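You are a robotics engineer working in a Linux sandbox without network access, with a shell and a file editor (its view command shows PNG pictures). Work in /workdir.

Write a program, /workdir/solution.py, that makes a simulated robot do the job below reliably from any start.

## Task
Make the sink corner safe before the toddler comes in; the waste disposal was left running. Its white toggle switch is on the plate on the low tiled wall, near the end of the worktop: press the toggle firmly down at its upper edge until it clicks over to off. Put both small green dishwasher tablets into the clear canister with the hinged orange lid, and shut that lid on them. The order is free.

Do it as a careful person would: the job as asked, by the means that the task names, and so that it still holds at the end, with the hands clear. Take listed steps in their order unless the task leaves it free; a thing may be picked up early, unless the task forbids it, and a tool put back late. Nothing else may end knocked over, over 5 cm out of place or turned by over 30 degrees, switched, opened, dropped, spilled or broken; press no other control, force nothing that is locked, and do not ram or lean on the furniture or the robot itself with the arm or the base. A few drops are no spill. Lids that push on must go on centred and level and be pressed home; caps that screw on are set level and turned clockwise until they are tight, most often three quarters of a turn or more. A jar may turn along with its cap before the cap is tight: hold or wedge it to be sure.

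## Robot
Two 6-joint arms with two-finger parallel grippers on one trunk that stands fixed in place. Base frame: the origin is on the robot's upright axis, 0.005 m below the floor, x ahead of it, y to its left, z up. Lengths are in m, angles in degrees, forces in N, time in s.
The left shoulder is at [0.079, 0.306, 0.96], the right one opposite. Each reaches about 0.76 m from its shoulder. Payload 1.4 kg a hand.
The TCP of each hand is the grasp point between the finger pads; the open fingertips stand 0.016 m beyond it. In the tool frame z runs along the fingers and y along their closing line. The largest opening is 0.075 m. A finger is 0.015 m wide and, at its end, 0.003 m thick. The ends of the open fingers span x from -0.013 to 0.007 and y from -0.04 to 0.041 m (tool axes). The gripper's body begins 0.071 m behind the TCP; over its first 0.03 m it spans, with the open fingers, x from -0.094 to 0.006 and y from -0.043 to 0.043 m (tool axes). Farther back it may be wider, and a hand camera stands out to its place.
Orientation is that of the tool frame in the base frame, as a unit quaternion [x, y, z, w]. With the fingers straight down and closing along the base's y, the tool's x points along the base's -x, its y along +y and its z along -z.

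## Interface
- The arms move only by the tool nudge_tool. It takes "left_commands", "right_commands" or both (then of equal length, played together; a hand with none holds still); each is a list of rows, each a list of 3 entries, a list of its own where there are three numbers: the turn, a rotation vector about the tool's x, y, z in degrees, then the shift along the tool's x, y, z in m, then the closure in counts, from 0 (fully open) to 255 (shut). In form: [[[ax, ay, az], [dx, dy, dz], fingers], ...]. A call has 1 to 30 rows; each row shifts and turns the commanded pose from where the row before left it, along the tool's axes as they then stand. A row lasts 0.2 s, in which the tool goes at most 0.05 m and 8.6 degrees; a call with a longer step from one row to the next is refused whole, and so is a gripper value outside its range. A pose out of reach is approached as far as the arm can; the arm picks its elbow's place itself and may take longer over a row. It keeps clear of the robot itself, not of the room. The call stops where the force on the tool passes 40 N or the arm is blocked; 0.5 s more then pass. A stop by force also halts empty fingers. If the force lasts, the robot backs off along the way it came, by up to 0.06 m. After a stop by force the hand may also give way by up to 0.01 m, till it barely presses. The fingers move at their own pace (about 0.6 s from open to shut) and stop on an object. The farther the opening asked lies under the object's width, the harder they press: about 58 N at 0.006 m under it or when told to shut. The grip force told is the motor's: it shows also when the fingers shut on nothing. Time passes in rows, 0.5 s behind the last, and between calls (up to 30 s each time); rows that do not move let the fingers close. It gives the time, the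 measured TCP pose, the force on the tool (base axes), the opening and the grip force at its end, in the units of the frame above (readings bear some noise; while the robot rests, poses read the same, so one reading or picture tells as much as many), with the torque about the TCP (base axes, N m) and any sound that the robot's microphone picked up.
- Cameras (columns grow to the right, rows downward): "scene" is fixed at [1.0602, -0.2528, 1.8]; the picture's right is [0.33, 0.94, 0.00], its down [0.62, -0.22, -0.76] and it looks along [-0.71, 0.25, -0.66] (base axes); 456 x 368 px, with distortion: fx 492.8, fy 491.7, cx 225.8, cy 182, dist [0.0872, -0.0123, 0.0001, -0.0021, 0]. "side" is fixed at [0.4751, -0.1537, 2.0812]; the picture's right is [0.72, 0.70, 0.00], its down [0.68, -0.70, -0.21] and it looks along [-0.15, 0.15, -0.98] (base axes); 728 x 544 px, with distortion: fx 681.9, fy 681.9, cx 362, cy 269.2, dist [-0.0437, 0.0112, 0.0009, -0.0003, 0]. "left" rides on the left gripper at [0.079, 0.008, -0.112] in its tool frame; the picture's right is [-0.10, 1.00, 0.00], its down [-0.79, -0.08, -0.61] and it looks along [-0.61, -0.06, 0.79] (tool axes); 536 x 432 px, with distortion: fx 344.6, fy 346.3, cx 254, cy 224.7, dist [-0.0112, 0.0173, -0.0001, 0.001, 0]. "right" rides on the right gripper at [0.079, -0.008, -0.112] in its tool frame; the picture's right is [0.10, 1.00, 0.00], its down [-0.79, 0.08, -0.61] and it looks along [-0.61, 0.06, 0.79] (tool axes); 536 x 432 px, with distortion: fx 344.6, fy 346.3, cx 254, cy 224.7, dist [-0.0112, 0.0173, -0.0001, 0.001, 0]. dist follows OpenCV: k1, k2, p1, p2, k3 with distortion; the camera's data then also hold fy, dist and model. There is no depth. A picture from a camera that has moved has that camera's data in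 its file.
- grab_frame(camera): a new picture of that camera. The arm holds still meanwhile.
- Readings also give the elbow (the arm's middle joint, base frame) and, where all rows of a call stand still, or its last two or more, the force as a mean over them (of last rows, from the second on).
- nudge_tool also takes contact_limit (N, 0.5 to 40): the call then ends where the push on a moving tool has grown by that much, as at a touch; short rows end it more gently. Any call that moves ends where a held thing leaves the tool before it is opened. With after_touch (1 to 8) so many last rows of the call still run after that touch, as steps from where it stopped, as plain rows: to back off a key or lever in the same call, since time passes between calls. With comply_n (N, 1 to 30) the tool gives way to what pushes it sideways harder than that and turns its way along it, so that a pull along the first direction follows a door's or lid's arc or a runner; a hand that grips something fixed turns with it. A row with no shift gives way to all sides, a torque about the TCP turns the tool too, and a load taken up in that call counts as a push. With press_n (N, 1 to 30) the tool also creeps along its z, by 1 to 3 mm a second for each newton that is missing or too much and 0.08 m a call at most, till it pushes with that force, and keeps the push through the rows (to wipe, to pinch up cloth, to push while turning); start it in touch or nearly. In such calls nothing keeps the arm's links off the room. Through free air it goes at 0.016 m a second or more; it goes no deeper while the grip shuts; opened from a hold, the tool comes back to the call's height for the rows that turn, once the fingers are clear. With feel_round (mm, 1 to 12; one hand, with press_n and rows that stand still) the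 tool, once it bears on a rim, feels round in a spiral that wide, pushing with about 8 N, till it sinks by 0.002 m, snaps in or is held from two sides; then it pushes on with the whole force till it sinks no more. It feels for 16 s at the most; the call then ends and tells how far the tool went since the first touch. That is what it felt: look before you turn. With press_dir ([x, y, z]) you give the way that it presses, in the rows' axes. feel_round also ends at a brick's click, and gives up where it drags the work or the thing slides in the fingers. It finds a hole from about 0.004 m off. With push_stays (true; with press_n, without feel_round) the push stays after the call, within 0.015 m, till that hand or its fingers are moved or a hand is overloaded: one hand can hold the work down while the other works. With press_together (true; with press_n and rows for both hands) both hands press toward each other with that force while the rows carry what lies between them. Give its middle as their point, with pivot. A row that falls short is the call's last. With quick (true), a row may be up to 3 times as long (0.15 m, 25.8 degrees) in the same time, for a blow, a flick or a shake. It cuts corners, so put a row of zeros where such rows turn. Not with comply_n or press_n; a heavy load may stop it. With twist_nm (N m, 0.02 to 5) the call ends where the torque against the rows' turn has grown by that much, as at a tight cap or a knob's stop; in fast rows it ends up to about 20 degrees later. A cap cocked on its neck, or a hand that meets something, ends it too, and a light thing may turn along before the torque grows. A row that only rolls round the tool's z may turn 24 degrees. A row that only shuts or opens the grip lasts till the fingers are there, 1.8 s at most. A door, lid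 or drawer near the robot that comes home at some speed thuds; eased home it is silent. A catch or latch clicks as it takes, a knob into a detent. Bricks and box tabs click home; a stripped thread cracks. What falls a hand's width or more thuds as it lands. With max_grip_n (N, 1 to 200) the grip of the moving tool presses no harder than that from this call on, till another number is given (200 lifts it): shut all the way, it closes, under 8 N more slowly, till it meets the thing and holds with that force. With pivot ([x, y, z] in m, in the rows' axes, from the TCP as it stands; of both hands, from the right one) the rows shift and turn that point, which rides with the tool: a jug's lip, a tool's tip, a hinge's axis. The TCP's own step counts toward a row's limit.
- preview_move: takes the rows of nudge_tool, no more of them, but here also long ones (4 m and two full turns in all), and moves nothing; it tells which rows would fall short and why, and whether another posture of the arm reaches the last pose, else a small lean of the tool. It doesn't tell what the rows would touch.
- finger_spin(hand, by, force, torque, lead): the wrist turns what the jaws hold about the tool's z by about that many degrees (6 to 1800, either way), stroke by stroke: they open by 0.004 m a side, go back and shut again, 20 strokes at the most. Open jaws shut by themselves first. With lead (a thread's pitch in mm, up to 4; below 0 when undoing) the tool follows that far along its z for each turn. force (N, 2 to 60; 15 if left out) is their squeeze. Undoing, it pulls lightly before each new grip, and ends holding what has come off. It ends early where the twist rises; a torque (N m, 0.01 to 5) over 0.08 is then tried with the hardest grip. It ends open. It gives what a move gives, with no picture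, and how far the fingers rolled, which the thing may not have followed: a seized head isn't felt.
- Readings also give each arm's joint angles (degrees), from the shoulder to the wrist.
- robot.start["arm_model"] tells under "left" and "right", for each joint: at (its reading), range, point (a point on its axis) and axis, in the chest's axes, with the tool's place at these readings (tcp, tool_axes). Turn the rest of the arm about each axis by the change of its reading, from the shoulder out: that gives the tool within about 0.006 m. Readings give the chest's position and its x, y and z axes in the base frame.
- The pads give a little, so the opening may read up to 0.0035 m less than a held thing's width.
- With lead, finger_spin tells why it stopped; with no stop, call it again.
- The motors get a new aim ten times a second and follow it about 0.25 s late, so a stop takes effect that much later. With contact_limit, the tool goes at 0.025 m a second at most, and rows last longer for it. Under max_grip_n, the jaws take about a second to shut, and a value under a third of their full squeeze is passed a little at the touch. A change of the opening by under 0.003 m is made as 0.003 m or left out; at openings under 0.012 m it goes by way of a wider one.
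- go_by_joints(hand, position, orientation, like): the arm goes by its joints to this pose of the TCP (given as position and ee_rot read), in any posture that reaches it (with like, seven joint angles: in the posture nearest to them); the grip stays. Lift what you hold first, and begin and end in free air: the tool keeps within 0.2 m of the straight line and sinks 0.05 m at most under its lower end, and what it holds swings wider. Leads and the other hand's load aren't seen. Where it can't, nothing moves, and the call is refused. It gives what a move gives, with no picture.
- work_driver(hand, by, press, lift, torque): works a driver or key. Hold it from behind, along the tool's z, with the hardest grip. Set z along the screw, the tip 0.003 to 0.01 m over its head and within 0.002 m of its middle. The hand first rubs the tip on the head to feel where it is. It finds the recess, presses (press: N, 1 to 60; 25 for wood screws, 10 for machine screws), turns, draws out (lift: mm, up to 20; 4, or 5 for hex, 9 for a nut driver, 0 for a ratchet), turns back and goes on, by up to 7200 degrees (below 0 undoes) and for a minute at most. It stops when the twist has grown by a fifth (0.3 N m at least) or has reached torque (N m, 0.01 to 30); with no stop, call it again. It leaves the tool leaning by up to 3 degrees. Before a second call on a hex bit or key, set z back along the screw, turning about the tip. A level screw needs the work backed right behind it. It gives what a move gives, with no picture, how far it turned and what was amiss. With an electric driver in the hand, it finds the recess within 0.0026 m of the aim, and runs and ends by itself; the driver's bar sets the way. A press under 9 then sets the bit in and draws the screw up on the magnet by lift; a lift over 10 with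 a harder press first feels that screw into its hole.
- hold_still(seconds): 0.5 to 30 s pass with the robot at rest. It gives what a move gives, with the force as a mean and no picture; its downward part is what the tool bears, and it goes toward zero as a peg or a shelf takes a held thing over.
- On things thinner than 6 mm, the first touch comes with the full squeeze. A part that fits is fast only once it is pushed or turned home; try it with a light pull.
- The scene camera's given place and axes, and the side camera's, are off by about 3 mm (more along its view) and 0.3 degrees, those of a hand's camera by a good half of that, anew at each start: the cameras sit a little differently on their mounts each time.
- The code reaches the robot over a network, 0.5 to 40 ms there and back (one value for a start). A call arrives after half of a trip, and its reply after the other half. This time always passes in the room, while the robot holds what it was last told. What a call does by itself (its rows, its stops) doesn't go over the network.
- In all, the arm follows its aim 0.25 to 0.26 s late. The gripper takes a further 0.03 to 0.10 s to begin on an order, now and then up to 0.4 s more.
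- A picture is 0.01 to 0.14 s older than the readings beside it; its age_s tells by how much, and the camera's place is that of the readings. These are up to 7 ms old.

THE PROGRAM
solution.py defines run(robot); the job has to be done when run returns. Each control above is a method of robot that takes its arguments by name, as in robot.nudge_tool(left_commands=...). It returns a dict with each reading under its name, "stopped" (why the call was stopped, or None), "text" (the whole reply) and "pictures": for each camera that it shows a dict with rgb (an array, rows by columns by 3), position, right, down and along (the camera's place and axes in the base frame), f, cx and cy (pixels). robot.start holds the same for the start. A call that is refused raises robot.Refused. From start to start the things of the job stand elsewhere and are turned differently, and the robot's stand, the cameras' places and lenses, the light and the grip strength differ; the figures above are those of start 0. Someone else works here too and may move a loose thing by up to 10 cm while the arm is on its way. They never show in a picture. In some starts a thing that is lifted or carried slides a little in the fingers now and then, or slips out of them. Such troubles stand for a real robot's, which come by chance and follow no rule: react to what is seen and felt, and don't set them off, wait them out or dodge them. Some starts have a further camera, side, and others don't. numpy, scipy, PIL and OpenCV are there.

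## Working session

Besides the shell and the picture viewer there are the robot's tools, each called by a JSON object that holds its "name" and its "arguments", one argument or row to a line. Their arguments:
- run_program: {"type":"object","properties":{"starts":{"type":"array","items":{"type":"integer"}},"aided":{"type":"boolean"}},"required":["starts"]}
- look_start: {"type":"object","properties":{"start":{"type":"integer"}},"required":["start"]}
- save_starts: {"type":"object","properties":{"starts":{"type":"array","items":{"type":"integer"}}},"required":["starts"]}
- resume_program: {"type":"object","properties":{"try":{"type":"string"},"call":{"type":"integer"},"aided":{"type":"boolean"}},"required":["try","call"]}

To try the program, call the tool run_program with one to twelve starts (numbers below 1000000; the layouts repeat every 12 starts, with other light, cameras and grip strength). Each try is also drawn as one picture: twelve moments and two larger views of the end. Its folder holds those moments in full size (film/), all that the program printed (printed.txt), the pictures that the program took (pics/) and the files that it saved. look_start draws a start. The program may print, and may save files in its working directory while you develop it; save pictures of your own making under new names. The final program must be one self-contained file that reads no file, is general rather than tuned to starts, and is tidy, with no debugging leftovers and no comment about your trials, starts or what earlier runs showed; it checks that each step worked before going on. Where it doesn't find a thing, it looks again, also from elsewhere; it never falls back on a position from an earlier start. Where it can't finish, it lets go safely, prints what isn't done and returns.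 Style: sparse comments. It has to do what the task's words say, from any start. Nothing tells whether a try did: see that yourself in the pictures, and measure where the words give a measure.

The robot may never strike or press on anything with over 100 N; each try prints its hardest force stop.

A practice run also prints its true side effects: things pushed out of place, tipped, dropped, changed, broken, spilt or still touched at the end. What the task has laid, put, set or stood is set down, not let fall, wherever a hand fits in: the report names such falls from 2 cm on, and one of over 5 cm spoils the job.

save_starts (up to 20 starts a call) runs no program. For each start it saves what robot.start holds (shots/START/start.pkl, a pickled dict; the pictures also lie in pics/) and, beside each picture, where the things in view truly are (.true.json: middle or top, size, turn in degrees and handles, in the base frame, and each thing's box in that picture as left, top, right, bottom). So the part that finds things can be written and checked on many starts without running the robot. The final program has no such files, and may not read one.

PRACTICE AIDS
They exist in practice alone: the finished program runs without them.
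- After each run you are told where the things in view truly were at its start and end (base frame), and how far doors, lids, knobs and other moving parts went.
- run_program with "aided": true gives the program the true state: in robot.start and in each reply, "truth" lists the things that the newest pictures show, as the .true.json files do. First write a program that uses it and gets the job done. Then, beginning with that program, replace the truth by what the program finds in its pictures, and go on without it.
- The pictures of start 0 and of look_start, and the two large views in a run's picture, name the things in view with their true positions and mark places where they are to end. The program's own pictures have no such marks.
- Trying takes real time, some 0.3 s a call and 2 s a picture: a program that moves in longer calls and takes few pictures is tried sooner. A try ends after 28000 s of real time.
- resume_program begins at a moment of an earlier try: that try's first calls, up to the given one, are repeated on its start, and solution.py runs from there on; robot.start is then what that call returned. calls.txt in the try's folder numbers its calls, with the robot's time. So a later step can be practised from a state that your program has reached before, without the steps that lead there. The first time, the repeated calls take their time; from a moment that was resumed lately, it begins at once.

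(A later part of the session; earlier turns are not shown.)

```bash
cd /workdir && cat src/f_space.py src/g_moves.py
```

```text
# ---------------------------------------------------------------- free space

TRUNK = [[-0.06, -0.42, 0.84, 0.175, 0.42, 0.9], [-0.07, -0.03, 0.9, 0, 0.03, 1.7], [-0.1, -0.1, 0, 0.1, 0.1, 0.9]]


def coordinates(frame, points):
    local = apply(inv(frame), points)
    return np.ascontiguousarray(np.moveaxis(local, -1, 0), np.float32)


class Gaps:
    """How far each ball of an arm stays from the things around it, for any array of postures."""

    def __init__(self, world, arm, q, width):
        self.world, self.arm = world, arm
        self.centres, radii = arm.balls(q, width)
        self.radii = np.float32(radii)
        self.in_room = apply(inv(world.where(ROOM)), self.centres)

    def furniture(self):
        return box_distance(self.in_room, FURNITURE) - self.radii

    def robot(self, parked=False):
        other = self.world.other(self.arm)
        centres, radii = other.balls(other.home if parked else self.world.posture(other), other.width)
        mine = self.centres[..., 1::2, :]
        apart = cdist(mine.reshape(-1, 3), centres[::3]) - radii[::3] - 0.02
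        nearest = np.minimum(apart.min(1).reshape(mine.shape[:-1]), box_distance(mine, TRUNK))
        return nearest - self.radii[1::2]

    def bowl(self):
        x, y, z = coordinates(self.world.where(CANISTER), self.centres)
        return np.maximum(BOWL.distance(x, y, z), -HOLLOW.distance(x, y, z)) - self.radii

    def lid(self):
        return lid_distance(coordinates(self.world.lid, self.centres)) - self.radii

    def canister(self):
        return np.minimum(self.bowl(), self.lid())

    def tablets(self, but=None):
        gaps = [box_distance(apply(inv(tablet.place), self.in_room), [np.r_[-TABLET_HALF, TABLET_HALF]])
                for tablet in self.world.tablets if but is None or tablet.apart([but])]
        return np.min(gaps + [np.ones(self.centres.shape[:-1])], 0) - self.radii

    def things(self):
        """The least gap in the room; a held tablet also has to stay low over the worktop."""
        gaps = [self.furniture(), self.canister(), self.tablets()]
        if self.arm.held is not None:
            held = self.in_room[..., -8:, :].mean(-2, keepdims=True)
            gaps += [brink_distance(held) + 0.03, TOP + 0.36 - held[..., 2]]
        return np.concatenate(gaps, -1).min(-1)


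class Route:
    """A way through joint space that keeps a margin, which may shrink toward ends that lie closer."""
    WEIGHTS = np.array([1, 1, 0.8, 0.5, 0.4, 0.2])

    def __init__(self, world, arm, goal, width):
        self.world, self.arm, self.width = world, arm, width
        self.ends = np.array([np.clip(world.posture(arm), arm.low, arm.high), goal])
        self.end_gaps = self.clearance(self.ends)

    def clearance(self, q):
        gaps = Gaps(self.world, self.arm, q, self.width)
        return np.min([gaps.things(), gaps.robot().min(-1), self.arm.wrist_ahead(q) - 0.05], 0)

    def find(self):
        if self.end_gaps[1] < 0:
            raise NoWay(f"no room for the {self.arm.name} arm where it is to go")
        for self.margin, tries in ((0.045, 200), (0.028, 300), (0.015, 500), (0.007, 1000)):
            path = list(self.ends) if self.free(*self.ends) else self.explore(tries)
            if path:
                path = self.shorten(path)
                return path if self.arm.held is None else self.lower(path)
        raise NoWay(f"no free way for the {self.arm.name} arm")

    def free(self, a, b):
        q = np.linspace(a, b, int(np.abs(b - a) @ self.WEIGHTS / 0.03) + 2)
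        return self.spare(q, self.margin).min() >= 0

    def spare(self, q, most):
        away = np.abs(q[..., None, :] - self.ends) @ self.WEIGHTS
        return self.clearance(q) - np.minimum(most, (self.end_gaps - 0.004 + 1.5 * self.margin * away).min(-1))

    def explore(self, tries):
        trees = [[[end]] for end in self.ends]

        def nearest(tree, q):
            return min(tree, key=lambda path: np.abs(path[-1] - q) @ self.WEIGHTS)

        for k in range(tries):
            grown, other = trees[k % 2], trees[1 - k % 2]
            around = self.ends[0] + RNG.random() * (self.ends[1] - self.ends[0])
            aim = np.clip(RNG.normal(around, RNG.uniform(0.1, 0.9)), self.arm.low + 0.05, self.arm.high - 0.05)
            path = nearest(grown, aim)
            step = aim - path[-1]
            q = path[-1] + step * min(1, RNG.uniform(0.15, 0.7) / np.abs(step).max())
            if self.free(path[-1], q):
                grown.append(path + [q])
                rest = nearest(other, q)
                if self.free(q, rest[-1]):
                    return (grown[-1] + rest[::-1])[::-1 if k % 2 else 1]
        return None

    def shorten(self, path):
        for _ in range(60):
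            i, j = np.sort(RNG.integers(0, len(path) - 1, 2))
            a, b = (path[k] + (path[k + 1] - path[k]) * np.clip(RNG.uniform(-0.3, 1.3), 0, 1) for k in (i, j))
            if i < j and self.free(a, b):
                path = path[:i + 1] + [a, b] + path[j + 1:]

    def drop_risk(self, T):
        """Grows with the length of a carry, its height and its nearness to the worktop's brink."""
        held = at(inv(self.world.where(ROOM)) @ T @ self.arm.held)
        bounce = 0.01 + 0.6 * np.abs(held[..., 2] - TOP)
        risk = bounce + np.exp(-np.maximum(brink_distance(held), 0) / bounce)
        return np.sum(risk[..., 1:] * np.hypot(norm(np.diff(held, axis=-2), axis=-1), 0.004), -1)

    def lower(self, path):
        length = np.r_[0, np.cumsum(np.abs(np.diff(path, axis=0)) @ self.WEIGHTS + 1e-9)]
        share = np.linspace(0, 1, 40)
        q = np.transpose([np.interp(share * length[-1], length, joint) for joint in path.T])
        slack, spare = np.minimum(self.arm.slack(q) - 0.01, 0.1), np.minimum(self.spare(q, 0.03), 0) - 1e-4
        for _ in range(50):
            middle, span = RNG.uniform([0, 0.1], [1, 0.5], (80, 1, 2)).transpose(2, 0, 1)
            bump = np.exp(-((share - middle) / span) ** 2) * np.tanh(10 * share * (1 - share))
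            T = pose(bump[..., None] * RNG.normal(0, RNG.uniform(0.005, 0.03), (80, 1, 3))) @ self.arm.forward(q)
            gain = self.drop_risk(self.arm.forward(q)) - self.drop_risk(T)
            trials = self.arm.inverse(T[np.argsort(-gain)[:max(1, (gain > 0).sum()):2]])
            good = ((self.arm.slack(trials) >= slack) & (self.spare(trials, 0.03) >= spare)).all(1)
            if good.any() and gain.max() > 0:
                q = trials[good.argmax()]
        return q


# ---------------------------------------------------------------- manoeuvres

ANY_AIM = [(0.8, 3.6), (-1.4, 1.4), (-2.0, 2.0)]
PINCH = np.array([-0.002, 0, 0.009])
HANDLE = np.array([0, 0.016, 0.0095])


def strain(value, easy, limit):
    """0 where all values of a candidate are easy, 1 where the worst is at its limit."""
    return np.maximum((easy - value) / (easy - limit), 0).reshape(len(value), -1).max(1)


def line(T, way, count):
    """Poses that lead from T + way to T."""
    return pose(np.linspace(1, 0, count)[:, None] * way[:, None]) @ T[:, None]


def leaning(yaw, tilt, dip):
    """Fingers down, turned about the vertical, tilted about their closing line, and that line dipped."""
    return turn(Z, yaw) @ turn(X, dip) @ turn(Y, np.pi - tilt)


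def fingertips(width):
    return [(x, y, 0.016) for x in (-0.006, 0.004) for y in (-width / 2, width / 2)]


def release_width(arm):
    return 2 * np.abs(arm.held[1, :3]) @ TABLET_HALF + 0.012


def held_lean(arm, T):
    return np.arccos(np.clip(T[:, -1, 2, :3] @ arm.held_up, -1, 1))


class Manoeuvre:
    """A short row of tool poses with free parameters, which are chosen to strain no limit."""
    width = 0.0

    def __init__(self, world, arm, ranges):
        self.world, self.arm = world, arm
        self.low, self.high = np.transpose(ranges)
        self.choose(self.low, self.high, 70)
        self.possible = self.cost < 8

    def choose(self, low, high, rounds):
        x = RNG.uniform(low, high, (6000, len(low)))
        cost = self.costs(x)
        order = np.argsort(cost)[:70]
        x, cost = x[order], cost[order]
        for _ in range(rounds):
            good = RNG.choice(np.argsort(cost)[:12], len(x))
            step = RNG.uniform(0.3, 0.9, (len(x), 1)) * (x[good] - x + RNG.permutation(x) - RNG.permutation(x))
            trial = np.clip(x + step * (RNG.random(x.shape) < 0.9), (low + x) / 2, (high + x) / 2)
            trial_cost = self.costs(trial)
            x, cost = np.where((trial_cost < cost)[:, None], trial, x), np.minimum(trial_cost, cost)
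        self.choice, self.cost = x[[cost.argmin()]], cost.min()

    def revise(self):
        """Adapts the choice a little to the newest estimate of the world, and tells whether it will still do."""
        if self.costs(self.choice)[0] > self.cost + 0.2:
            leeway = 0.05 * (self.high - self.low)
            self.choose(*np.clip(self.choice + [-leeway, leeway], self.low, self.high), 25)
        return self.cost < 16

    def costs(self, x):
        T = self.poses(*x.T)
        q = self.arm.inverse(T)
        slack = self.arm.slack(q).min(1)
        cost = 1e6 - slack
        k = np.flatnonzero(slack > 0)[:600]
        if len(k):
            gaps = Gaps(self.world, self.arm, q[k], self.width)
            strains = np.array([strain(slack[k], 0.2, 0), strain(gaps.robot(parked=True), 0.03, 0),
                                *self.strains(T[k], gaps, *x[k].T)])
            cost[k] = np.sum(strains ** 2 + 50 * np.maximum(strains - 1, 0), 0)
        return cost

    @property
    def path(self):
        """The chosen poses, by the newest estimate of the world."""
        return self.poses(*self.choice.T)[0]

    def sight_strain(self, T, target):
        eye = at(T @ self.arm.mount)
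        local = coordinates(self.world.lid, np.linspace(eye, target, 14, axis=1))
        return np.minimum(strain(lid_distance(local), 0.025, -0.01), 1)


class Park(Manoeuvre):
    """Folds the arm up over its base."""
    width = OPEN

    def __init__(self, world, arm):
        super().__init__(world, arm, FOLDED[:, None] + np.outer([1.1, 0.5, 0.4, 0.5, 0.5, 0.1], [-1, 1]))

    def poses(self, *joints):
        return self.arm.forward(np.transpose(joints))[:, None]

    def strains(self, T, gaps, *joints):
        return [strain(gaps.furniture(), 0.09, 0.02), strain(gaps.canister(), 0.09, 0.02),
                strain(norm(np.transpose(joints) - FOLDED, axis=1), 0, 2)]


class Look(Manoeuvre):
    """Points the hand's camera at a target, from about the given direction and distance."""

    def __init__(self, world, arm, target, direction, distance):
        self.target, self.direction, self.distance = target, unit(direction), distance
        self.width = arm.width if arm.held is not None else OPEN
        super().__init__(world, arm, ANY_AIM + [(0.9 * distance, 0.65)])

    def poses(self, pitch, yaw, roll, distance):
        local = apply(self.arm.mount, distance[:, None] * unit([0, -0.24, 1]))
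        return self.arm.aimed(self.target, np.c_[pitch, yaw, roll], local)[:, None]

    def strains(self, T, gaps, pitch, yaw, roll, distance):
        direction = unit(at(T @ self.arm.mount) - self.target)
        return [strain(gaps.things(), 0.065, 0.02), strain(norm(direction - self.direction, axis=-1), 0, 1.3),
                strain(distance, self.distance, 0.8), strain(np.abs(np.c_[yaw, roll]), 0, 5),
                self.sight_strain(T[:, 0], self.target)]


class Flick(Manoeuvre):
    """Brings the shut fingertips over the toggle and down through its handle."""

    def __init__(self, world, arm):
        super().__init__(world, arm, ANY_AIM + [(0, 0.012)])

    def poses(self, pitch, yaw, roll, overlap):
        handle = apply(self.world.where(ROOM), HANDLE)
        T = self.arm.aimed(handle, np.c_[pitch, yaw, roll], TIP - overlap[:, None] * Z)
        above = shift(0, 0, 0.022) @ T
        return np.stack([above @ shift(0, 0, -0.05), above, T, shift(0, 0, -0.03) @ T], 1)

    def strains(self, T, gaps, pitch, yaw, roll, overlap):
        furniture = gaps.furniture()
        return [strain(furniture[..., BODY], 0.03, 0.008), strain(furniture[..., FINGERS], 0.007, 0.002),
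                strain(gaps.canister(), 0.04, 0.01), strain(overlap, 0.007, -0.003),
                strain(-T[:, 0, 2, 2], 0.45, -0.5), strain(-T[:, 0, 2, 2], 0.6, 1.2)]


class Grasp(Manoeuvre):
    """Lowers the open fingers round a tablet."""
    width = 0.056

    def __init__(self, world, arm, tablet):
        self.tablet = tablet
        super().__init__(world, arm, [(-4, 4), (-0.5, 1.45), (-0.2, 0.2), (-0.008, 0.008), (-0.8, 1.1)])

    def poses(self, yaw, tilt, dip, along, approach):
        room, place = self.world.where(ROOM), self.tablet.place
        T = pose(self.tablet.spot) @ turn(Z, self.tablet.yaw + yaw) @ shift(along, 0, 0)
        way = 0.065 * (T @ turn(-Y, approach))[:, :3, 2]
        T = T @ leaning(0, tilt, dip) @ pose(-PINCH)
        tips = apply(T, fingertips(self.width))
        cloth = np.interp(mat_distance(tips), [0.012, 0.024], [MAT[5] + 0.001, TOP])
        ground = np.maximum(cloth, apply(place, TABLET_CORNERS)[:, 2].min())
        T[:, 2, 3] += (ground + 0.001 - tips[..., 2]).max(1)
        return room @ line(T, way, 4)

    def strains(self, T, gaps, yaw, tilt, dip, along, approach):
        target = self.world.where(ROOM) @ self.tablet.place
        breadth = 2 * np.abs(T[:, 0, :3, 1] @ target[:3, :3]) @ TABLET_HALF
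        depth = apply(target, TABLET_CORNERS)[:, 2].max() - apply(T[:, -1], fingertips(0))[..., 2].min(1)
        furniture = gaps.furniture()
        return [strain(furniture[..., BODY], 0.02, 0.003), strain(furniture[..., FINGERS], -0.001, -0.006),
                strain(gaps.canister(), 0.02, 0.002),
                strain(gaps.tablets(but=self.tablet), 0.008, -0.004), strain(breadth, 0.026, 0.062),
                strain(np.abs(wrap(yaw, np.pi / 2)), 0, 0.5), strain(np.abs(dip), 0, 0.25),
                strain(np.abs(along), 0, 0.012), strain(np.abs(tilt - 0.45), 0, 1.6),
                strain(np.abs(approach - tilt), 0, 1.5), self.sight_strain(T[:, 0], at(target)),
                strain(self.steepness(T), 0.3, -0.8), strain(depth, 0.013, 0.003),
                strain(brink_distance(apply(inv(self.world.where(ROOM)), at(T))), 0.03, -0.12)]

    def lifted(self):
        """A free pose a little higher up, if possible farther from the worktop's brink."""
        room, spot = self.world.where(ROOM), self.tablet.spot
        inward = np.clip([END + 0.08 - spot[0], spot[1] + 0.08 - FRONT, 0], 0, 0.03) * [1, -1, 0]
        back = apply(inv(room), at(self.path[0])) - apply(inv(room), at(self.path[-1]))
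        for way in (inward, 0, 0.5 * back + inward, 0.5 * back):
            T = pose(room[:3, :3] @ (way * (X + Y) + 0.038 * Z)) @ self.path[-1]
            q = self.arm.inverse(T)
            if self.arm.slack(q) > 0.03 and Gaps(self.world, self.arm, q, self.arm.width).things() > 0.014:
                return T
        return self.path[0]

    def steepness(self, T):
        """The sine of the angle at which the hand's camera looks down on the tablet."""
        return unit(at(T @ self.arm.mount) - apply(self.world.where(ROOM), self.tablet.spot))[..., 2]


class Deposit(Manoeuvre):
    """Lowers the held tablet to the canister's floor."""

    def __init__(self, world, arm):
        self.width = release_width(arm)
        super().__init__(world, arm, [(1.9, 3.6), *ANY_AIM[1:], (-0.04, 0.04), (-0.04, 0.04), (0.002, 0.036),
                                      (-1, 1), (-1, 1)])

    def poses(self, pitch, yaw, roll, x, y, height, slant_x, slant_y):
        middle = apply(self.world.where(CANISTER), np.c_[x, y, FLOOR + THICK / 2 + height])
        T = self.arm.aimed(middle, np.c_[pitch, yaw, roll], at(self.arm.held))
        return line(T, (0.12 - height[:, None]) * at(shift(slant_x, slant_y, 1)), 7)

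    def strains(self, T, gaps, pitch, yaw, roll, x, y, height, slant_x, slant_y):
        across, along, up = coordinates(self.world.where(CANISTER), gaps.centres)
        outward = HOLLOW.outline(across, along)
        within = beyond(np.maximum(-outward, outward - 0.045), up) - gaps.radii
        return [strain(within, 0.015, 0.002), strain(gaps.lid(), 0.025, 0.002),
                strain(gaps.furniture()[..., BODY], 0.03, 0.008), strain(gaps.tablets(), 0.01, -0.008),
                strain(held_lean(self.arm, T), 0, 1.1), strain(height, 0.002, 0.036), strain(height, 0.01, 0.036),
                strain(up - gaps.radii - FLOOR, 0.002, -0.002), strain(np.hypot(slant_x, slant_y), 0, 3)]


class SetDown(Manoeuvre):
    """Lays the held tablet on the bare worktop, where the taker gets at it well."""

    def __init__(self, world, arm, taker):
        self.taker, self.width = taker, release_width(arm)
        super().__init__(world, arm, [(1.4, 3.6), *ANY_AIM[1:], (END, 0.15), (0.05, FRONT)])

    def poses(self, pitch, yaw, roll, x, y):
        ground = apply(self.world.where(ROOM), at(shift(x, y, TOP + 0.002)))
        T = self.arm.aimed(ground, np.c_[pitch, yaw, roll], at(self.arm.held))
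        lowest = np.r_[apply(self.arm.held, TABLET_CORNERS), fingertips(self.width)]
        T[:, 2, 3] += ground[:, 2] - apply(T, lowest)[..., 2].min(1)
        return line(T, at(shift(0, 0 * x, 0.05)), 3)

    def strains(self, T, gaps, pitch, yaw, roll, x, y):
        spot = at(T[:, -1] @ self.arm.held)
        toward = (self.taker.base - spot) * [1, 1, 0]
        access = np.linspace(spot, spot + 0.15 * unit(toward) + 0.1 * Z, 4, axis=1)
        bowl, lid = (coordinates(frame, access) for frame in self.world.frames(CANISTER, self.world.state))
        free = np.minimum(BOWL.distance(*bowl), lid_distance(lid))
        return [strain(gaps.furniture()[..., BODY], 0.02, 0.004), strain(gaps.furniture(), 0.001, -0.002),
                strain(gaps.canister(), 0.025, 0.005), strain(gaps.tablets(), 0.04, 0.005),
                strain(brink_distance(np.c_[x, y]), 0.06, 0.02), strain(norm(toward, axis=1), 0.5, 0.68),
                strain(free, 0.08, 0.02), strain(held_lean(self.arm, T), 0, 0.9),
                strain(mat_distance(np.c_[x, y, 0 * x]), 0.06, 0.025)]


class Swing(Manoeuvre):
    """Leads the shut fingertips round the hinge, behind the lid, clear of the pump that follows it."""

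    def __init__(self, world, arm):
        super().__init__(world, arm, 2 * ANY_AIM + [(-0.058, 0.058), (0.06, 0.15), (0.5, 0.9)])

    def poses(self, *values):
        x, radius, last = (v[:, None] for v in values[6:])
        first = self.world.lid_angle
        share = np.linspace(0, 1, 7)
        angle = (first + 0.04 / radius) * (1 - share) + (last * first / WIDE_OPEN + 0.016 / radius) * share
        tip = at(self.world.where(CANISTER) @ lid_pose(angle) @ shift(x, -radius, 0))
        aims = np.linspace(np.transpose(values[:3]), np.transpose(values[3:6]), len(share), axis=1)
        return self.arm.aimed(tip, aims)

    def strains(self, T, gaps, *values):
        across, radius, last = values[6:]
        hinge = self.world.where(CANISTER) @ lid_pose(0)
        x, y, z = coordinates(hinge, gaps.centres)
        _, tip_y, tip_z = coordinates(hinge, apply(T, TIP))
        reach = np.hypot(y, z)
        behind = reach * wrap(np.arctan2(z, -y) - np.arctan2(tip_z, -tip_y)[..., None])
        outline = np.minimum(LID[0].outline(x, -reach), LID[2].outline(x, -reach))
        swept = beyond(outline, behind) - gaps.radii
        pump = np.minimum(beyond(np.abs(x) - 0.022, reach - 0.119),
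                          beyond(np.abs(x) - 0.045, np.abs(reach - 0.101) - 0.01)) - gaps.radii
        overlap = -np.minimum(LID[0].outline(across, -radius), np.maximum(np.abs(across) - 0.021, radius - 0.154))
        swivel = np.abs(np.subtract(values[:3], values[3:6])).T
        return [strain(gaps.furniture(), 0.03, 0.008), strain(gaps.bowl(), 0.025, 0.006),
                strain(gaps.lid()[:, 0], 0.018, 0.005), strain(swept[..., BODY], 0.015, -0.002),
                strain(swept[..., FINGERS], -0.008, -0.025), strain(pump, 0.012, -0.002),
                strain(overlap, 0.018, 0.004), strain(last, 0.6, 1), strain(swivel, 0, 4)]


class Press(Manoeuvre):
    """Sets the shut fingertips on the lid's front, between its buttons."""

    def __init__(self, world, arm):
        super().__init__(world, arm, [(1.7, 3.6), *ANY_AIM[1:], (-0.055, 0.055), (0.06, 0.122)])

    def poses(self, pitch, yaw, roll, x, radius):
        lid = self.world.where(CANISTER) @ lid_pose(np.linspace(self.world.lid_angle, 0, 4))
        tip = at(lid @ shift(x[:, None], -radius[:, None], np.array([0.05, 0.03, 0.02, 0.017])))
        return self.arm.aimed(tip, np.c_[pitch, yaw, roll][:, None])

    def strains(self, T, gaps, pitch, yaw, roll, x, radius):
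        lid = self.world.where(CANISTER) @ lid_pose(np.linspace(self.world.lid_angle, 0, 4))
        local = coordinates(lid, gaps.centres)
        controls = np.min([part.distance(*local) for part in LID[5:]], 0) - gaps.radii
        return [strain(gaps.furniture(), 0.03, 0.008), strain(controls, 0.018, 0.005),
                strain((LID[0].distance(*local) - gaps.radii)[..., BODY], 0.025, 0.006),
                strain(-LID[1].outline(x, -radius), 0.013, 0.003), strain(radius, 0.11, 0),
                strain(-T[:, 0, 2, 2], 0.8, 0)]
```

```bash
cd /workdir && cat src/h_driver.py src/i_job.py
```

```text
# ---------------------------------------------------------------- driving the robot

STIFFNESS = np.array([80, 80, 80, 10, 10, 10])
GRIP_FORCE = 25


class Driver:
    """Moves the arms by the world's estimate of where they truly are, and takes pictures."""

    def __init__(self, robot):
        self.robot = robot
        self.arms = {name: Arm(name, robot.start) for name in ("left", "right")}
        self.world = World(self.arms)
        self.fixed = [name for name in ("scene", "side") if name in robot.start["pictures"]]
        self.clicks = self.stops = 0

    def view(self, camera):
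        return View(camera, self.robot.grab_frame(camera=camera)["pictures"][camera], self.arms)

    def send(self, arm, aims):
        """Commands the motors through these joint values, one row each."""
        closure = round(255 * (1 - np.clip(arm.opening / OPEN, 0, 1)))
        aims = np.clip(aims, arm.low, arm.high)
        poses = arm.forward(aims)
        steps = inv(np.r_[[arm.command], poses[:-1]]) @ poses
        rows = [[(turn_of(step) / DEG).tolist(), at(step).tolist(), closure] for step in steps]
        try:
            reply = self.robot.nudge_tool(**{arm.name + "_commands": rows}, max_grip_n=GRIP_FORCE)
        except self.robot.Refused as refusal:
            raise Trouble(f"a move was refused: {refusal}") from refusal
        before = arm.read
        for each in self.arms.values():
            each.update(reply)
        self.world.arm_moved(arm, np.abs(arm.read - before).max())
        self.clicks += "click" in str(reply.get("heard", ""))
        arm.command, arm.aim = poses[-1], aims[-1]
        if reply["stopped"] or any("as far as the arm can" in key for key in reply):
            arm.command, arm.aim, arm.trim = arm.read_pose, arm.read, 0
            self.stops += bool(reply["stopped"])
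            raise Trouble(f"the {arm.name} arm did not get there: {reply['stopped'] or 'out of reach'}")

    def legs(self, arm, postures, stride, rows):
        """Cuts a way into legs that ease in and out, by at most the stride a row."""
        corners = np.r_[[arm.aim], np.clip(postures - self.world.joint_error(arm) + arm.trim, arm.low, arm.high)]
        q = np.linspace(corners[:-1], corners[1:], 30, axis=1).reshape(-1, 6)
        T = arm.forward(q)
        steps = inv(T[:-1]) @ T[1:]
        angles = np.maximum(norm(turn_of(steps), axis=1), np.abs(np.diff(q, axis=0)).max(1))
        length = np.r_[0, np.cumsum(np.maximum(norm(at(steps), axis=1), angles / 3) / stride + 1e-9)]
        marks = np.linspace(0, length[-1], int(length[-1] / rows) + 2)
        for first, last in zip(marks, marks[1:]):
            ticks = np.arange(1, np.ceil(last - first) + 4)
            pace = np.minimum(np.minimum(ticks, ticks[::-1]), 4)
            done = first + (last - first) * np.cumsum(pace) / pace.sum()
            yield np.transpose([np.interp(done, length, joint) for joint in q.T])

    def follow(self, arm, postures, stride):
        for aims in self.legs(arm, postures, stride, 26):
            self.send(arm, aims)

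    def rest(self, arm, rows=2):
        self.send(arm, [arm.aim] * rows)

    def grip(self, arm, opening):
        if opening != arm.opening:
            arm.opening = opening
            self.rest(arm, 3)

    def travel(self, arm, posture):
        """Goes round all that is known, and between the legs makes sure that nothing has changed."""
        world = self.world
        path = Route(world, arm, posture, max(arm.width, arm.opening)).find()
        arm.trim = 0
        for aims in self.legs(arm, path[1:], 0.025 if arm.held is None else 0.016, 7):
            near = Gaps(world, arm, aims + world.joint_error(arm), arm.width).canister().min() < 0.09
            if near and world.canister_moved(self.view("scene")):
                raise Trouble("the canister has moved")
            self.send(arm, aims)
            if norm(at(arm.command - arm.read_pose)) > 0.04:
                self.follow(arm, np.array([world.posture(arm)]), 0.025)
                raise Trouble(f"something is in the {arm.name} arm's way")
            arm.check_hold()
        self.rest(arm)

    def glide(self, arm, T, stride=0.008):
        """Goes straight to a nearby pose."""
        way = inv(T) @ self.world.tool(arm)
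        share = np.linspace(0.8, 0, 5)[:, None]
        self.follow(arm, arm.inverse(T @ pose(share * at(way)) @ turn(share * turn_of(way))), stride)

    def settle(self, arm, T, tolerance=0.0015):
        """Makes up for sag and friction till the tool stands at the pose."""
        for _ in range(5):
            miss = inv(self.world.tool(arm)) @ T
            if norm(at(miss)) < tolerance and norm(turn_of(miss)) < 12 * tolerance:
                break
            if norm(at(miss)) > 0.025:
                raise Trouble(f"something holds the {arm.name} hand back")
            correction = 0.7 * (arm.inverse(T) - self.world.posture(arm))
            arm.trim = arm.trim + correction
            self.send(arm, arm.aim + np.outer([0.5, 1], correction))

    def reach(self, arm, T, tolerance=0.0015):
        self.glide(arm, T)
        self.settle(arm, T, tolerance)

    def bear_down(self, arm, T, most, depth):
        """Presses down at the pose ever harder, till something clicks or the tool has sunk by the depth."""
        q, clicks = arm.inverse(T), self.clicks
        heights = apply(arm.forward(q + 1e-4 * np.eye(6)), TIP)[:, 2]
        lever = (heights - apply(T, TIP)[2]) / 1e-4
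        for force in np.arange(0, most, 1.5):
            self.follow(arm, np.array([q - force * lever / STIFFNESS]), 0.01)
            if self.clicks > clicks or (apply(T, TIP) - apply(self.world.tool(arm), TIP))[2] > depth:
                return


# ---------------------------------------------------------------- the job

ANY_LID_ANGLE = np.linspace(0, WIDE_OPEN, 9)
SHUT = 1.5 * DEG
THROW = 0.018


class Job(Driver):

    def __init__(self, robot):
        super().__init__(robot)
        self.working = None
        self.calibrated = set()
        self.misses = dict.fromkeys(self.arms.values(), 0)
        self.toggle_pushed = self.disposal_off = self.tablets_in = self.lid_shut = False

    def best(self, manoeuvre, what):
        plans = [manoeuvre(self.world, arm) for arm in self.arms.values()]
        plan = min(plans, key=lambda p: p.cost + 0.15 * (p.arm is not self.working))
        if not plan.possible:
            raise Trouble(f"no hand gets at {what}")
        return plan

    def go(self, arm, T):
        """Only one arm is out over the worktop at a time."""
        if self.working not in (None, arm):
            self.fold(self.working)
        self.working = arm
        self.travel(arm, arm.inverse(T))

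    def fold(self, arm):
        if Gaps(self.world, arm, arm.home, OPEN).things() < 0.06:
            arm.home = arm.inverse(Park(self.world, arm).path[0])
        self.travel(arm, arm.home)

    def park(self):
        for arm in sorted(self.arms.values(), key=lambda arm: arm is not self.working):
            self.fold(arm)
        self.working = None

    def look(self, arm, spot, direction, distance):
        """Points a hand's camera at a spot of the room, if there is a place for that."""
        room = self.world.where(ROOM)
        plan = Look(self.world, arm, apply(room, spot), room[:3, :3] @ direction, distance)
        if not plan.possible:
            return False
        try:
            self.go(arm, plan.path[0])
        except NoWay:
            return False
        if arm.held is None:
            self.grip(arm, OPEN)
        return True

    def observe(self, arm):
        """Takes in all cameras, and tells whether they show the canister."""
        views = [self.view(name) for name in self.fixed + [arm.name]]
        self.world.see_room(views[-1:])
        found = self.world.see_canister(views)
        if arm.held is None and not self.tablets_in:
            self.world.see_tablets(views)
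        return found

    def find_canister(self, arm):
        for direction in ((-1, 0.3, 1.2), (-0.3, 1, 1.2), (-1, -0.6, 1.2), (0, 0, 1)):
            self.look(arm, self.world["canister"][:3] + 0.03 * Z, direction, 0.36)
            if self.observe(arm):
                return
            self.world.lid_angles = ANY_LID_ANGLE
        raise Trouble("the canister is not in sight")

    def find_corner(self):
        views = [View(name, self.robot.start["pictures"][name], self.arms) for name in self.fixed]
        for share in (0.45, 0.42, 0.38, 0.34, 0.3):
            if self.world.believe(self.world.find_room(views), 30, share):
                self.world.see_canister(views)
                return
            views = [self.view(name) for name in self.fixed]
        raise Trouble("the sink corner is not in sight")

    def calibrate(self, arm):
        """Learns the joints' errors from pictures of the tiled wall."""
        good = 0
        for direction in ((-1, 1, 1), (-0.1, 1, 0.4), (-0.4, 1, 1.4), (-1, 1, 0.3), (0.2, 1, 0.8)):
            good += self.look(arm, (0, 0, -0.04), direction, 0.33) and self.world.see_room([self.view(arm.name)])
            if good == 2:
                self.calibrated.add(arm)
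                return
        raise Trouble(f"the {arm.name} camera does not find the wall")

    def get_ready(self):
        self.park()
        self.world.see_canister([self.view(name) for name in self.fixed])
        for arm in self.arms.values():
            if arm not in self.calibrated:
                self.calibrate(arm)

    def check_toggle(self, arm):
        self.grip(arm, OPEN)
        view = self.view(arm.name)
        self.world.see_room([view])
        self.disposal_off = self.world.toggle_down(view) > (-0.05 if self.clicks else 0.1) and self.toggle_pushed
        return self.disposal_off

    def push_toggle(self, flick):
        arm = flick.arm
        self.grip(arm, 0)
        self.reach(arm, flick.path[1])
        self.world.see_room([self.view(arm.name)])
        self.settle(arm, flick.path[1])
        self.toggle_pushed = True
        self.bear_down(arm, flick.path[2], 34, THROW)

    def switch_off(self):
        flick = self.best(Flick, "the switch")
        arm = flick.arm
        self.go(arm, flick.path[0])
        if self.check_toggle(arm):
            return
        try:
            self.push_toggle(flick)
        except Trouble as trouble:
            print(f"push_toggle: {trouble}")
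        here = self.world.tool(arm)
        slipped = (here - flick.path[2])[2, 3] < -THROW
        self.glide(arm, pose(0.03 * self.world.where(ROOM)[:3, 1]) @ here if slipped else flick.path[1])
        self.glide(arm, flick.path[0])
        if not self.check_toggle(arm):
            raise Trouble("the toggle did not click over")

    def survey(self):
        """Looks from place to place till a loose tablet is found or both are known to be stored."""
        world = self.world
        canister = world["canister"][:3] + FLOOR * Z
        places = [(canister, (0, 0, 1)), ((0, 0.47, TOP), (-0.3, 0.5, 1)), ((0, 0.15, TOP), (-0.5, 0, 1)),
                  ((0.2, 0.45, TOP), (-0.5, 0.5, 1)), (canister, (-1, 0, 1))]
        for choose in (min, max, min):
            for spot, direction in places:
                if len(world.tablets) >= 2 or world.loose():
                    return
                point = apply(world.where(ROOM), spot)
                arm = choose(self.arms.values(), key=lambda arm: norm(arm.base - point))
                if self.look(arm, spot, RNG.normal(direction, 0.15), 0.3):
                    self.observe(arm)

    def deposit_cost(self, arm):
        held = arm.held, arm.held_up
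        arm.take(leaning(0, 0.5, 0) @ pose(-PINCH), pose())
        cost = Deposit(self.world, arm).cost
        arm.held, arm.held_up = held
        return cost

    def pick(self):
        onward = {arm: min(self.deposit_cost(arm), 2) + self.misses[arm] for arm in self.arms.values()}
        grasps = [Grasp(self.world, arm, tablet) for tablet in self.world.loose() for arm in onward]
        grasp = min(grasps, key=lambda g: (not g.possible, g.cost + onward[g.arm]))
        if not grasp.possible:
            raise Trouble("no hand gets at a tablet")
        arm, tablet = grasp.arm, grasp.tablet
        self.misses[arm] += 1
        self.go(arm, grasp.path[0])
        self.grip(arm, grasp.width)
        try:
            self.home_in(grasp)
            self.grip(arm, 0)
            self.rest(arm)
            if not arm.gripping:
                raise Trouble("the fingers missed the tablet")
        except Trouble:
            self.grip(arm, grasp.width)
            self.glide(arm, grasp.path[0])
            raise
        arm.take(self.world.tool(arm), self.world.where(ROOM) @ tablet.place)
        self.world.tablets.remove(tablet)
        self.misses[arm] = 0
        self.glide(arm, grasp.lifted())

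    def home_in(self, grasp):
        """Goes down round the tablet stage by stage; where the camera is too low to tell, it touches down."""
        arm, world = grasp.arm, self.world
        self.settle(arm, grasp.path[0], 0.003)
        views = [self.view(name) for name in self.fixed + [arm.name]]
        world.see_room(views[-1:])
        world.see_canister(views)
        view = views[-1]
        for stage in (-2, -1, -1, -1):
            steepness = grasp.steepness(world.tool(arm))
            seen = steepness > 0.1 and world.track(grasp.tablet, view)
            if not seen and steepness > 0.25 and stage == -2 or not grasp.revise():
                raise Trouble("the tablet does not lie as expected")
            if norm(at(grasp.path[-1] - world.tool(arm))) < 0.004:
                break
            self.reach(arm, grasp.path[stage], 0.002)
            view = self.view(arm.name)
        tips = apply(inv(world.where(ROOM)) @ grasp.path[-1], fingertips(grasp.width))
        if not seen and mat_distance(tips).min() > 0.012:
            self.glide(arm, shift(0, 0, -0.008) @ grasp.path[-1])

    def lay_down(self, plan):
        arm, path = plan.arm, plan.path
        try:
            self.settle(arm, path[0], 0.002)
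            self.reach(arm, path[len(path) // 2])
            self.glide(arm, path[-1], 0.005)
            arm.check_hold()
            place = inv(self.world.where(ROOM)) @ self.world.tool(arm) @ arm.held
            arm.held = None
            self.grip(arm, max(plan.width, arm.width + 0.01))
            place[2, 3] = self.world.ground(at(place))[0] + THICK / 2
            self.world.tablets.append(Tablet(at(place), np.arctan2(place[1, 0], place[0, 0])))
        finally:
            self.glide(arm, path[0])
        self.grip(arm, 0.06)

    def carry(self, arm):
        arm.check_hold()
        plan = Deposit(self.world, arm)
        other = self.world.other(arm)
        if plan.cost > 2 and self.deposit_cost(other) + self.misses[other] < min(plan.cost - 1, 8):
            plan = min(plan, SetDown(self.world, arm, other), key=lambda p: p.cost)
        if not plan.possible:
            raise Trouble("no hand gets into the canister")
        entry = plan.path[0]
        self.go(arm, entry)
        if not self.observe(arm):
            self.find_canister(arm)
            self.go(arm, plan.path[0])
        if norm(at(plan.path[0] - entry)) > 0.015 or not plan.revise():
            raise Trouble("the canister has moved")
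        self.lay_down(plan)
        if isinstance(plan, SetDown):
            self.misses[other] += 1
            self.misses[arm] = self.misses[other] + 1

    def store_tablets(self):
        for _ in range(8):
            arm = self.working or self.arms["left"]
            arm.check_hold()
            if arm.held is None:
                self.observe(arm)
                self.survey()
                if not self.world.loose():
                    self.tablets_in = len(self.world.stored()) >= 2
                    return
                self.pick()
            self.carry(self.working)
        raise Trouble("the tablets do not stay in the canister")

    def approach_lid(self, plan):
        entry = plan.path[0]
        self.grip(plan.arm, 0)
        self.go(plan.arm, entry)
        self.observe(plan.arm)
        if norm(at(plan.path[0] - entry)) > 0.012:
            raise Trouble("the canister has moved")

    def swing_lid(self):
        swing = self.best(Swing, "the back of the lid")
        arm = swing.arm
        self.approach_lid(swing)
        self.settle(arm, swing.path[0], 0.002)
        self.world.lid_angles = ANY_LID_ANGLE
        self.follow(arm, arm.inverse(swing.path), 0.006)
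        self.rest(arm, 5)
        self.observe(arm)

    def press_lid(self):
        press = self.best(Press, "the top of the lid")
        arm = press.arm
        self.approach_lid(press)
        try:
            self.reach(arm, press.path[1], 0.002)
            self.glide(arm, press.path[2])
            self.bear_down(arm, press.path[3], 26, -0.001)
        finally:
            self.glide(arm, shift(0, 0, 0.04) @ press.path[3])

    def shut_lid(self):
        for move, above in ((self.swing_lid, 45 * DEG), (self.press_lid, SHUT)):
            if self.world.lid_angle > above:
                move()
                self.find_canister(self.working)
            if self.world.lid_angle > above:
                raise Trouble("the lid is not down")
        self.lid_shut = True

    def let_go(self):
        arm = self.working
        if arm and arm.held is not None:
            arm.check_hold()
            plan = SetDown(self.world, arm, arm)
            if not plan.possible:
                raise Trouble("there is no place to set the tablet down")
            self.go(arm, plan.path[0])
            self.lay_down(plan)

    def persist(self, step, tries):
        """Tries a step till it works, but no more than once after several stops by force."""
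        for _ in range(tries):
            try:
                step()
                return True
            except (Trouble, np.linalg.LinAlgError) as trouble:
                print(f"{step.__name__}: {trouble}")
            if self.stops >= 3:
                break
        return False


def run(robot):
    job = Job(robot)
    if job.persist(job.find_corner, 1) and job.persist(job.get_ready, 4):
        job.persist(job.switch_off, 3)
        job.persist(job.store_tablets, 12)
        if job.persist(job.let_go, 3):
            if job.world.stored():
                job.persist(job.shut_lid, 6)
            if not job.disposal_off:
                job.persist(job.switch_off, 3)
            job.persist(job.park, 4)
    for done, complaint in ((job.disposal_off, "the waste disposal is not switched off"),
                            (job.tablets_in, "the tablets are not both in the canister"),
                            (job.lid_shut, "the lid is not shut")):
        if not done:
            print("Not done:", complaint)
```

```bash
cd /workdir && ls dev runs | head -150; cat dev/shim.py dev/watch.py dev/noside.py dev/build.py
```

```text
dev:
ba.py
base0.py
build.py
cal4.pkl
cfg.py
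chk.py
core0.py
data.py
dry.py
ed.py
exp1.py
exp2.py
fit_lid.py
fit_lid2.py
handshape.py
lid_items.pkl
logs.py
m.py
moved.py
noside.py
o2.py
ortho.py
play_010_start0.pkl
play_010_start19.pkl
play_010_start5.pkl
rd.py
reg.py
replay.py
shim.py
show.py
sol.py
t_5.py
t_60.py
t_can.py
t_carry.py
t_cover.py
t_false.py
t_green.py
t_hand.py
t_p2.py
t_park.py
t_plan.py
t_play.py
t_play2.py
t_play3.py
t_relay.py
t_room.py
t_show.py
t_slab.py
t_start.py
t_tab.py
t_tog.py
upset.py
vis0.py
wall.py
watch.py

runs:
003_start1
006_start4
007_start4
008_start0
008_start19
008_start2
008_start8
009_start0
009_start19
009_start5
010_start0
010_start19
010_start5
011_start0
011_start1
011_start2
011_start5
012_start1
012_start2
012_start23
012_start5
013_start27
013_start29
013_start30
013_start31
013_start33
013_start34
014_start240019
014_start45678
014_start500002
014_start500007
014_start612340
014_start731456
014_start88211
014_start999903
015_start36
015_start37
015_start38
015_start40
015_start44
016_start39
016_start41
016_start43
016_start47
017_start1200
017_start1201
017_start1202
017_start1203
017_start1204
017_start1205
017_start47


import pickle, time
np.set_printoptions(precision=1, suppress=True, linewidth=200)
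class Spy:
    def __init__(s, robot):
        s.r = robot; s.start = robot.start; s.Refused = robot.Refused; s.log = []; s.truth = {}; s.t = 0; s.note('start', {}, robot.start)
    def note(s, name, kw, r):
        d = {k: v for k, v in r.items() if k != 'pictures'}
        d['pictures'] = {c: {k: v for k, v in p.items() if k != 'rgb'} for c, p in r.get('pictures', {}).items()}
        s.log.append((name, kw, d)); s.t = r.get('t', s.t)
        for n in {o['name'] for o in r.get('truth', [])}: s.truth[n] = [o for o in r['truth'] if o['name'] == n]
        if name == 'nudge_tool': s.last = r
        if r.get('heard'): print('   heard', len(s.log) - 1, r['heard'])
        return r
    def __getattr__(s, name):
        return lambda **kw: s.note(name, kw, getattr(s.r, name)(**kw))

import functools
_run = run
OUT = []; JOB = []
def note(*a): OUT.append('%3d %5.0f ' % (len(SPY.log) - 1, SPY.t) + ' '.join(str(x) for x in a))
def hook(cls, name, after):
    f = getattr(cls, name)
    @functools.wraps(f)
    def g(*a, **k):
        r = f(*a, **k); after(r, *a, **k); return r
    setattr(cls, name, g)
mm = lambda v: (np.array(v) * 1e3).round(0).astype(int).tolist()
def true_room():
    sw = SPY.truth['disposal switch'][0]
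    return pose(sw['pivot']) @ turn(Z, np.arctan2(sw['axis'][1], sw['axis'][0]))
def on_believe(r, w, fit, *a):
    s = '%s %s sup %.0f sh %.2f sur %.0f %s' % (fit.thing.name, 'ok' if r else 'NO', fit.support, fit.share, fit.surprise, fit.matched.round())
    if fit.thing is CANISTER:
        s += ' at %s yaw %.0f lid %.1f' % (mm(w['canister'][:3]), w['canister'][3] / DEG, w.lid_angle / DEG)
        if 'vacuum canister' in SPY.truth: s += ' err %s truelid %s' % (mm(apply(w.where(CANISTER), [0, 0, -.044]) - SPY.truth['vacuum canister'][0]['centre']), SPY.truth['vacuum canister lid'][0]['now'])
    if fit.thing.name == 'tablet':
        a = JOB[0].working; s += ' at %s in tool %s' % (mm(w['tablet'][:3]), mm(at(inv(w.tool(a)) @ w.where(fit.thing))))
    note('  see', s)
hook(Job, '__init__', lambda r, j, robot: JOB.append(j))
hook(World, 'believe', on_believe)
hook(World, 'fit_tablet', lambda r, w, v, spot: note('    tablet?', v.name, mm(r.state[w.slots['tablet']][:3]), 'sup %.0f sh %.2f up %d' % (r.support, r.share, r.thing.rest[2, 2])))
hook(World, 'toggle_down', lambda r, *a: note('toggle %.2f' % r))
def on_plan(r, m, *a):
    x = m.choice; T = m.poses(*x.T); q = m.arm.inverse(T)
    st = np.array([strain(m.arm.slack(q).min(1), .2, 0), *m.strains(T, Gaps(m.world, m.arm, q, m.width), *x.T)]).ravel()
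    if type(m) is not Look or m.cost > 2: note('plan', type(m).__name__, m.arm.name, '%.1f' % min(m.cost, 99), *([x[0].round(3).tolist(), st] if m.cost < 99 else []))
hook(Manoeuvre, '__init__', on_plan)
hook(Route, 'find', lambda r, s: s.margin < .04 and note('route', s.arm.name, mm(s.end_gaps), mm(s.margin), len(r)))
hook(Driver, 'settle', lambda r, j, arm, T, *a: note('  settled', mm(at(j.world.tool(arm) - T)), 'trim', np.array(arm.trim) / DEG))
def on_grip(r, j, arm, o):
    s = ''
    if 'dishwasher tablet' in SPY.truth:
        p = min((apply(inv(j.world.tool(arm)), t['centre']) for t in SPY.truth['dishwasher tablet']), key=norm)
        if norm(p) < .05: s = 'true tablet in tool %s' % mm(p)
    note('  grip', arm.name, mm(o), '%.1f' % (arm.width * 1e3), s)
hook(Driver, 'grip', on_grip)
hook(Job, 'observe', lambda r, j, arm: (note('observed', r, 'loose', [mm(t.spot) for t in j.world.loose()], 'stored', [mm(t.spot) for t in j.world.stored()]), arm.held is not None and on_grip(0, j, arm, 0)))
_print = print
def print(*a): note('PRINT', *a); _print(*a)
def run(robot):
    global SPY
    SPY = Spy(robot)
    try: _run(SPY)
    finally:
        pickle.dump(SPY.log, open('log.pkl', 'wb')); open('notes.txt', 'w').write('\n'.join(OUT) + '\n')

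_run3 = run
def run(robot):
    robot.start['pictures'].pop('side', None); _run3(robot)
import glob,sys
src=''.join(open(f).read() for f in sorted(glob.glob('/workdir/src/*.py')))
open('/workdir/dev/sol.py','w').write(src)
if len(sys.argv)>1:
    extra=''.join(open('/workdir/dev/'+f).read() for f in sys.argv[1:] if f!='final')
    open('/workdir/solution.py','w').write(src+extra)
```

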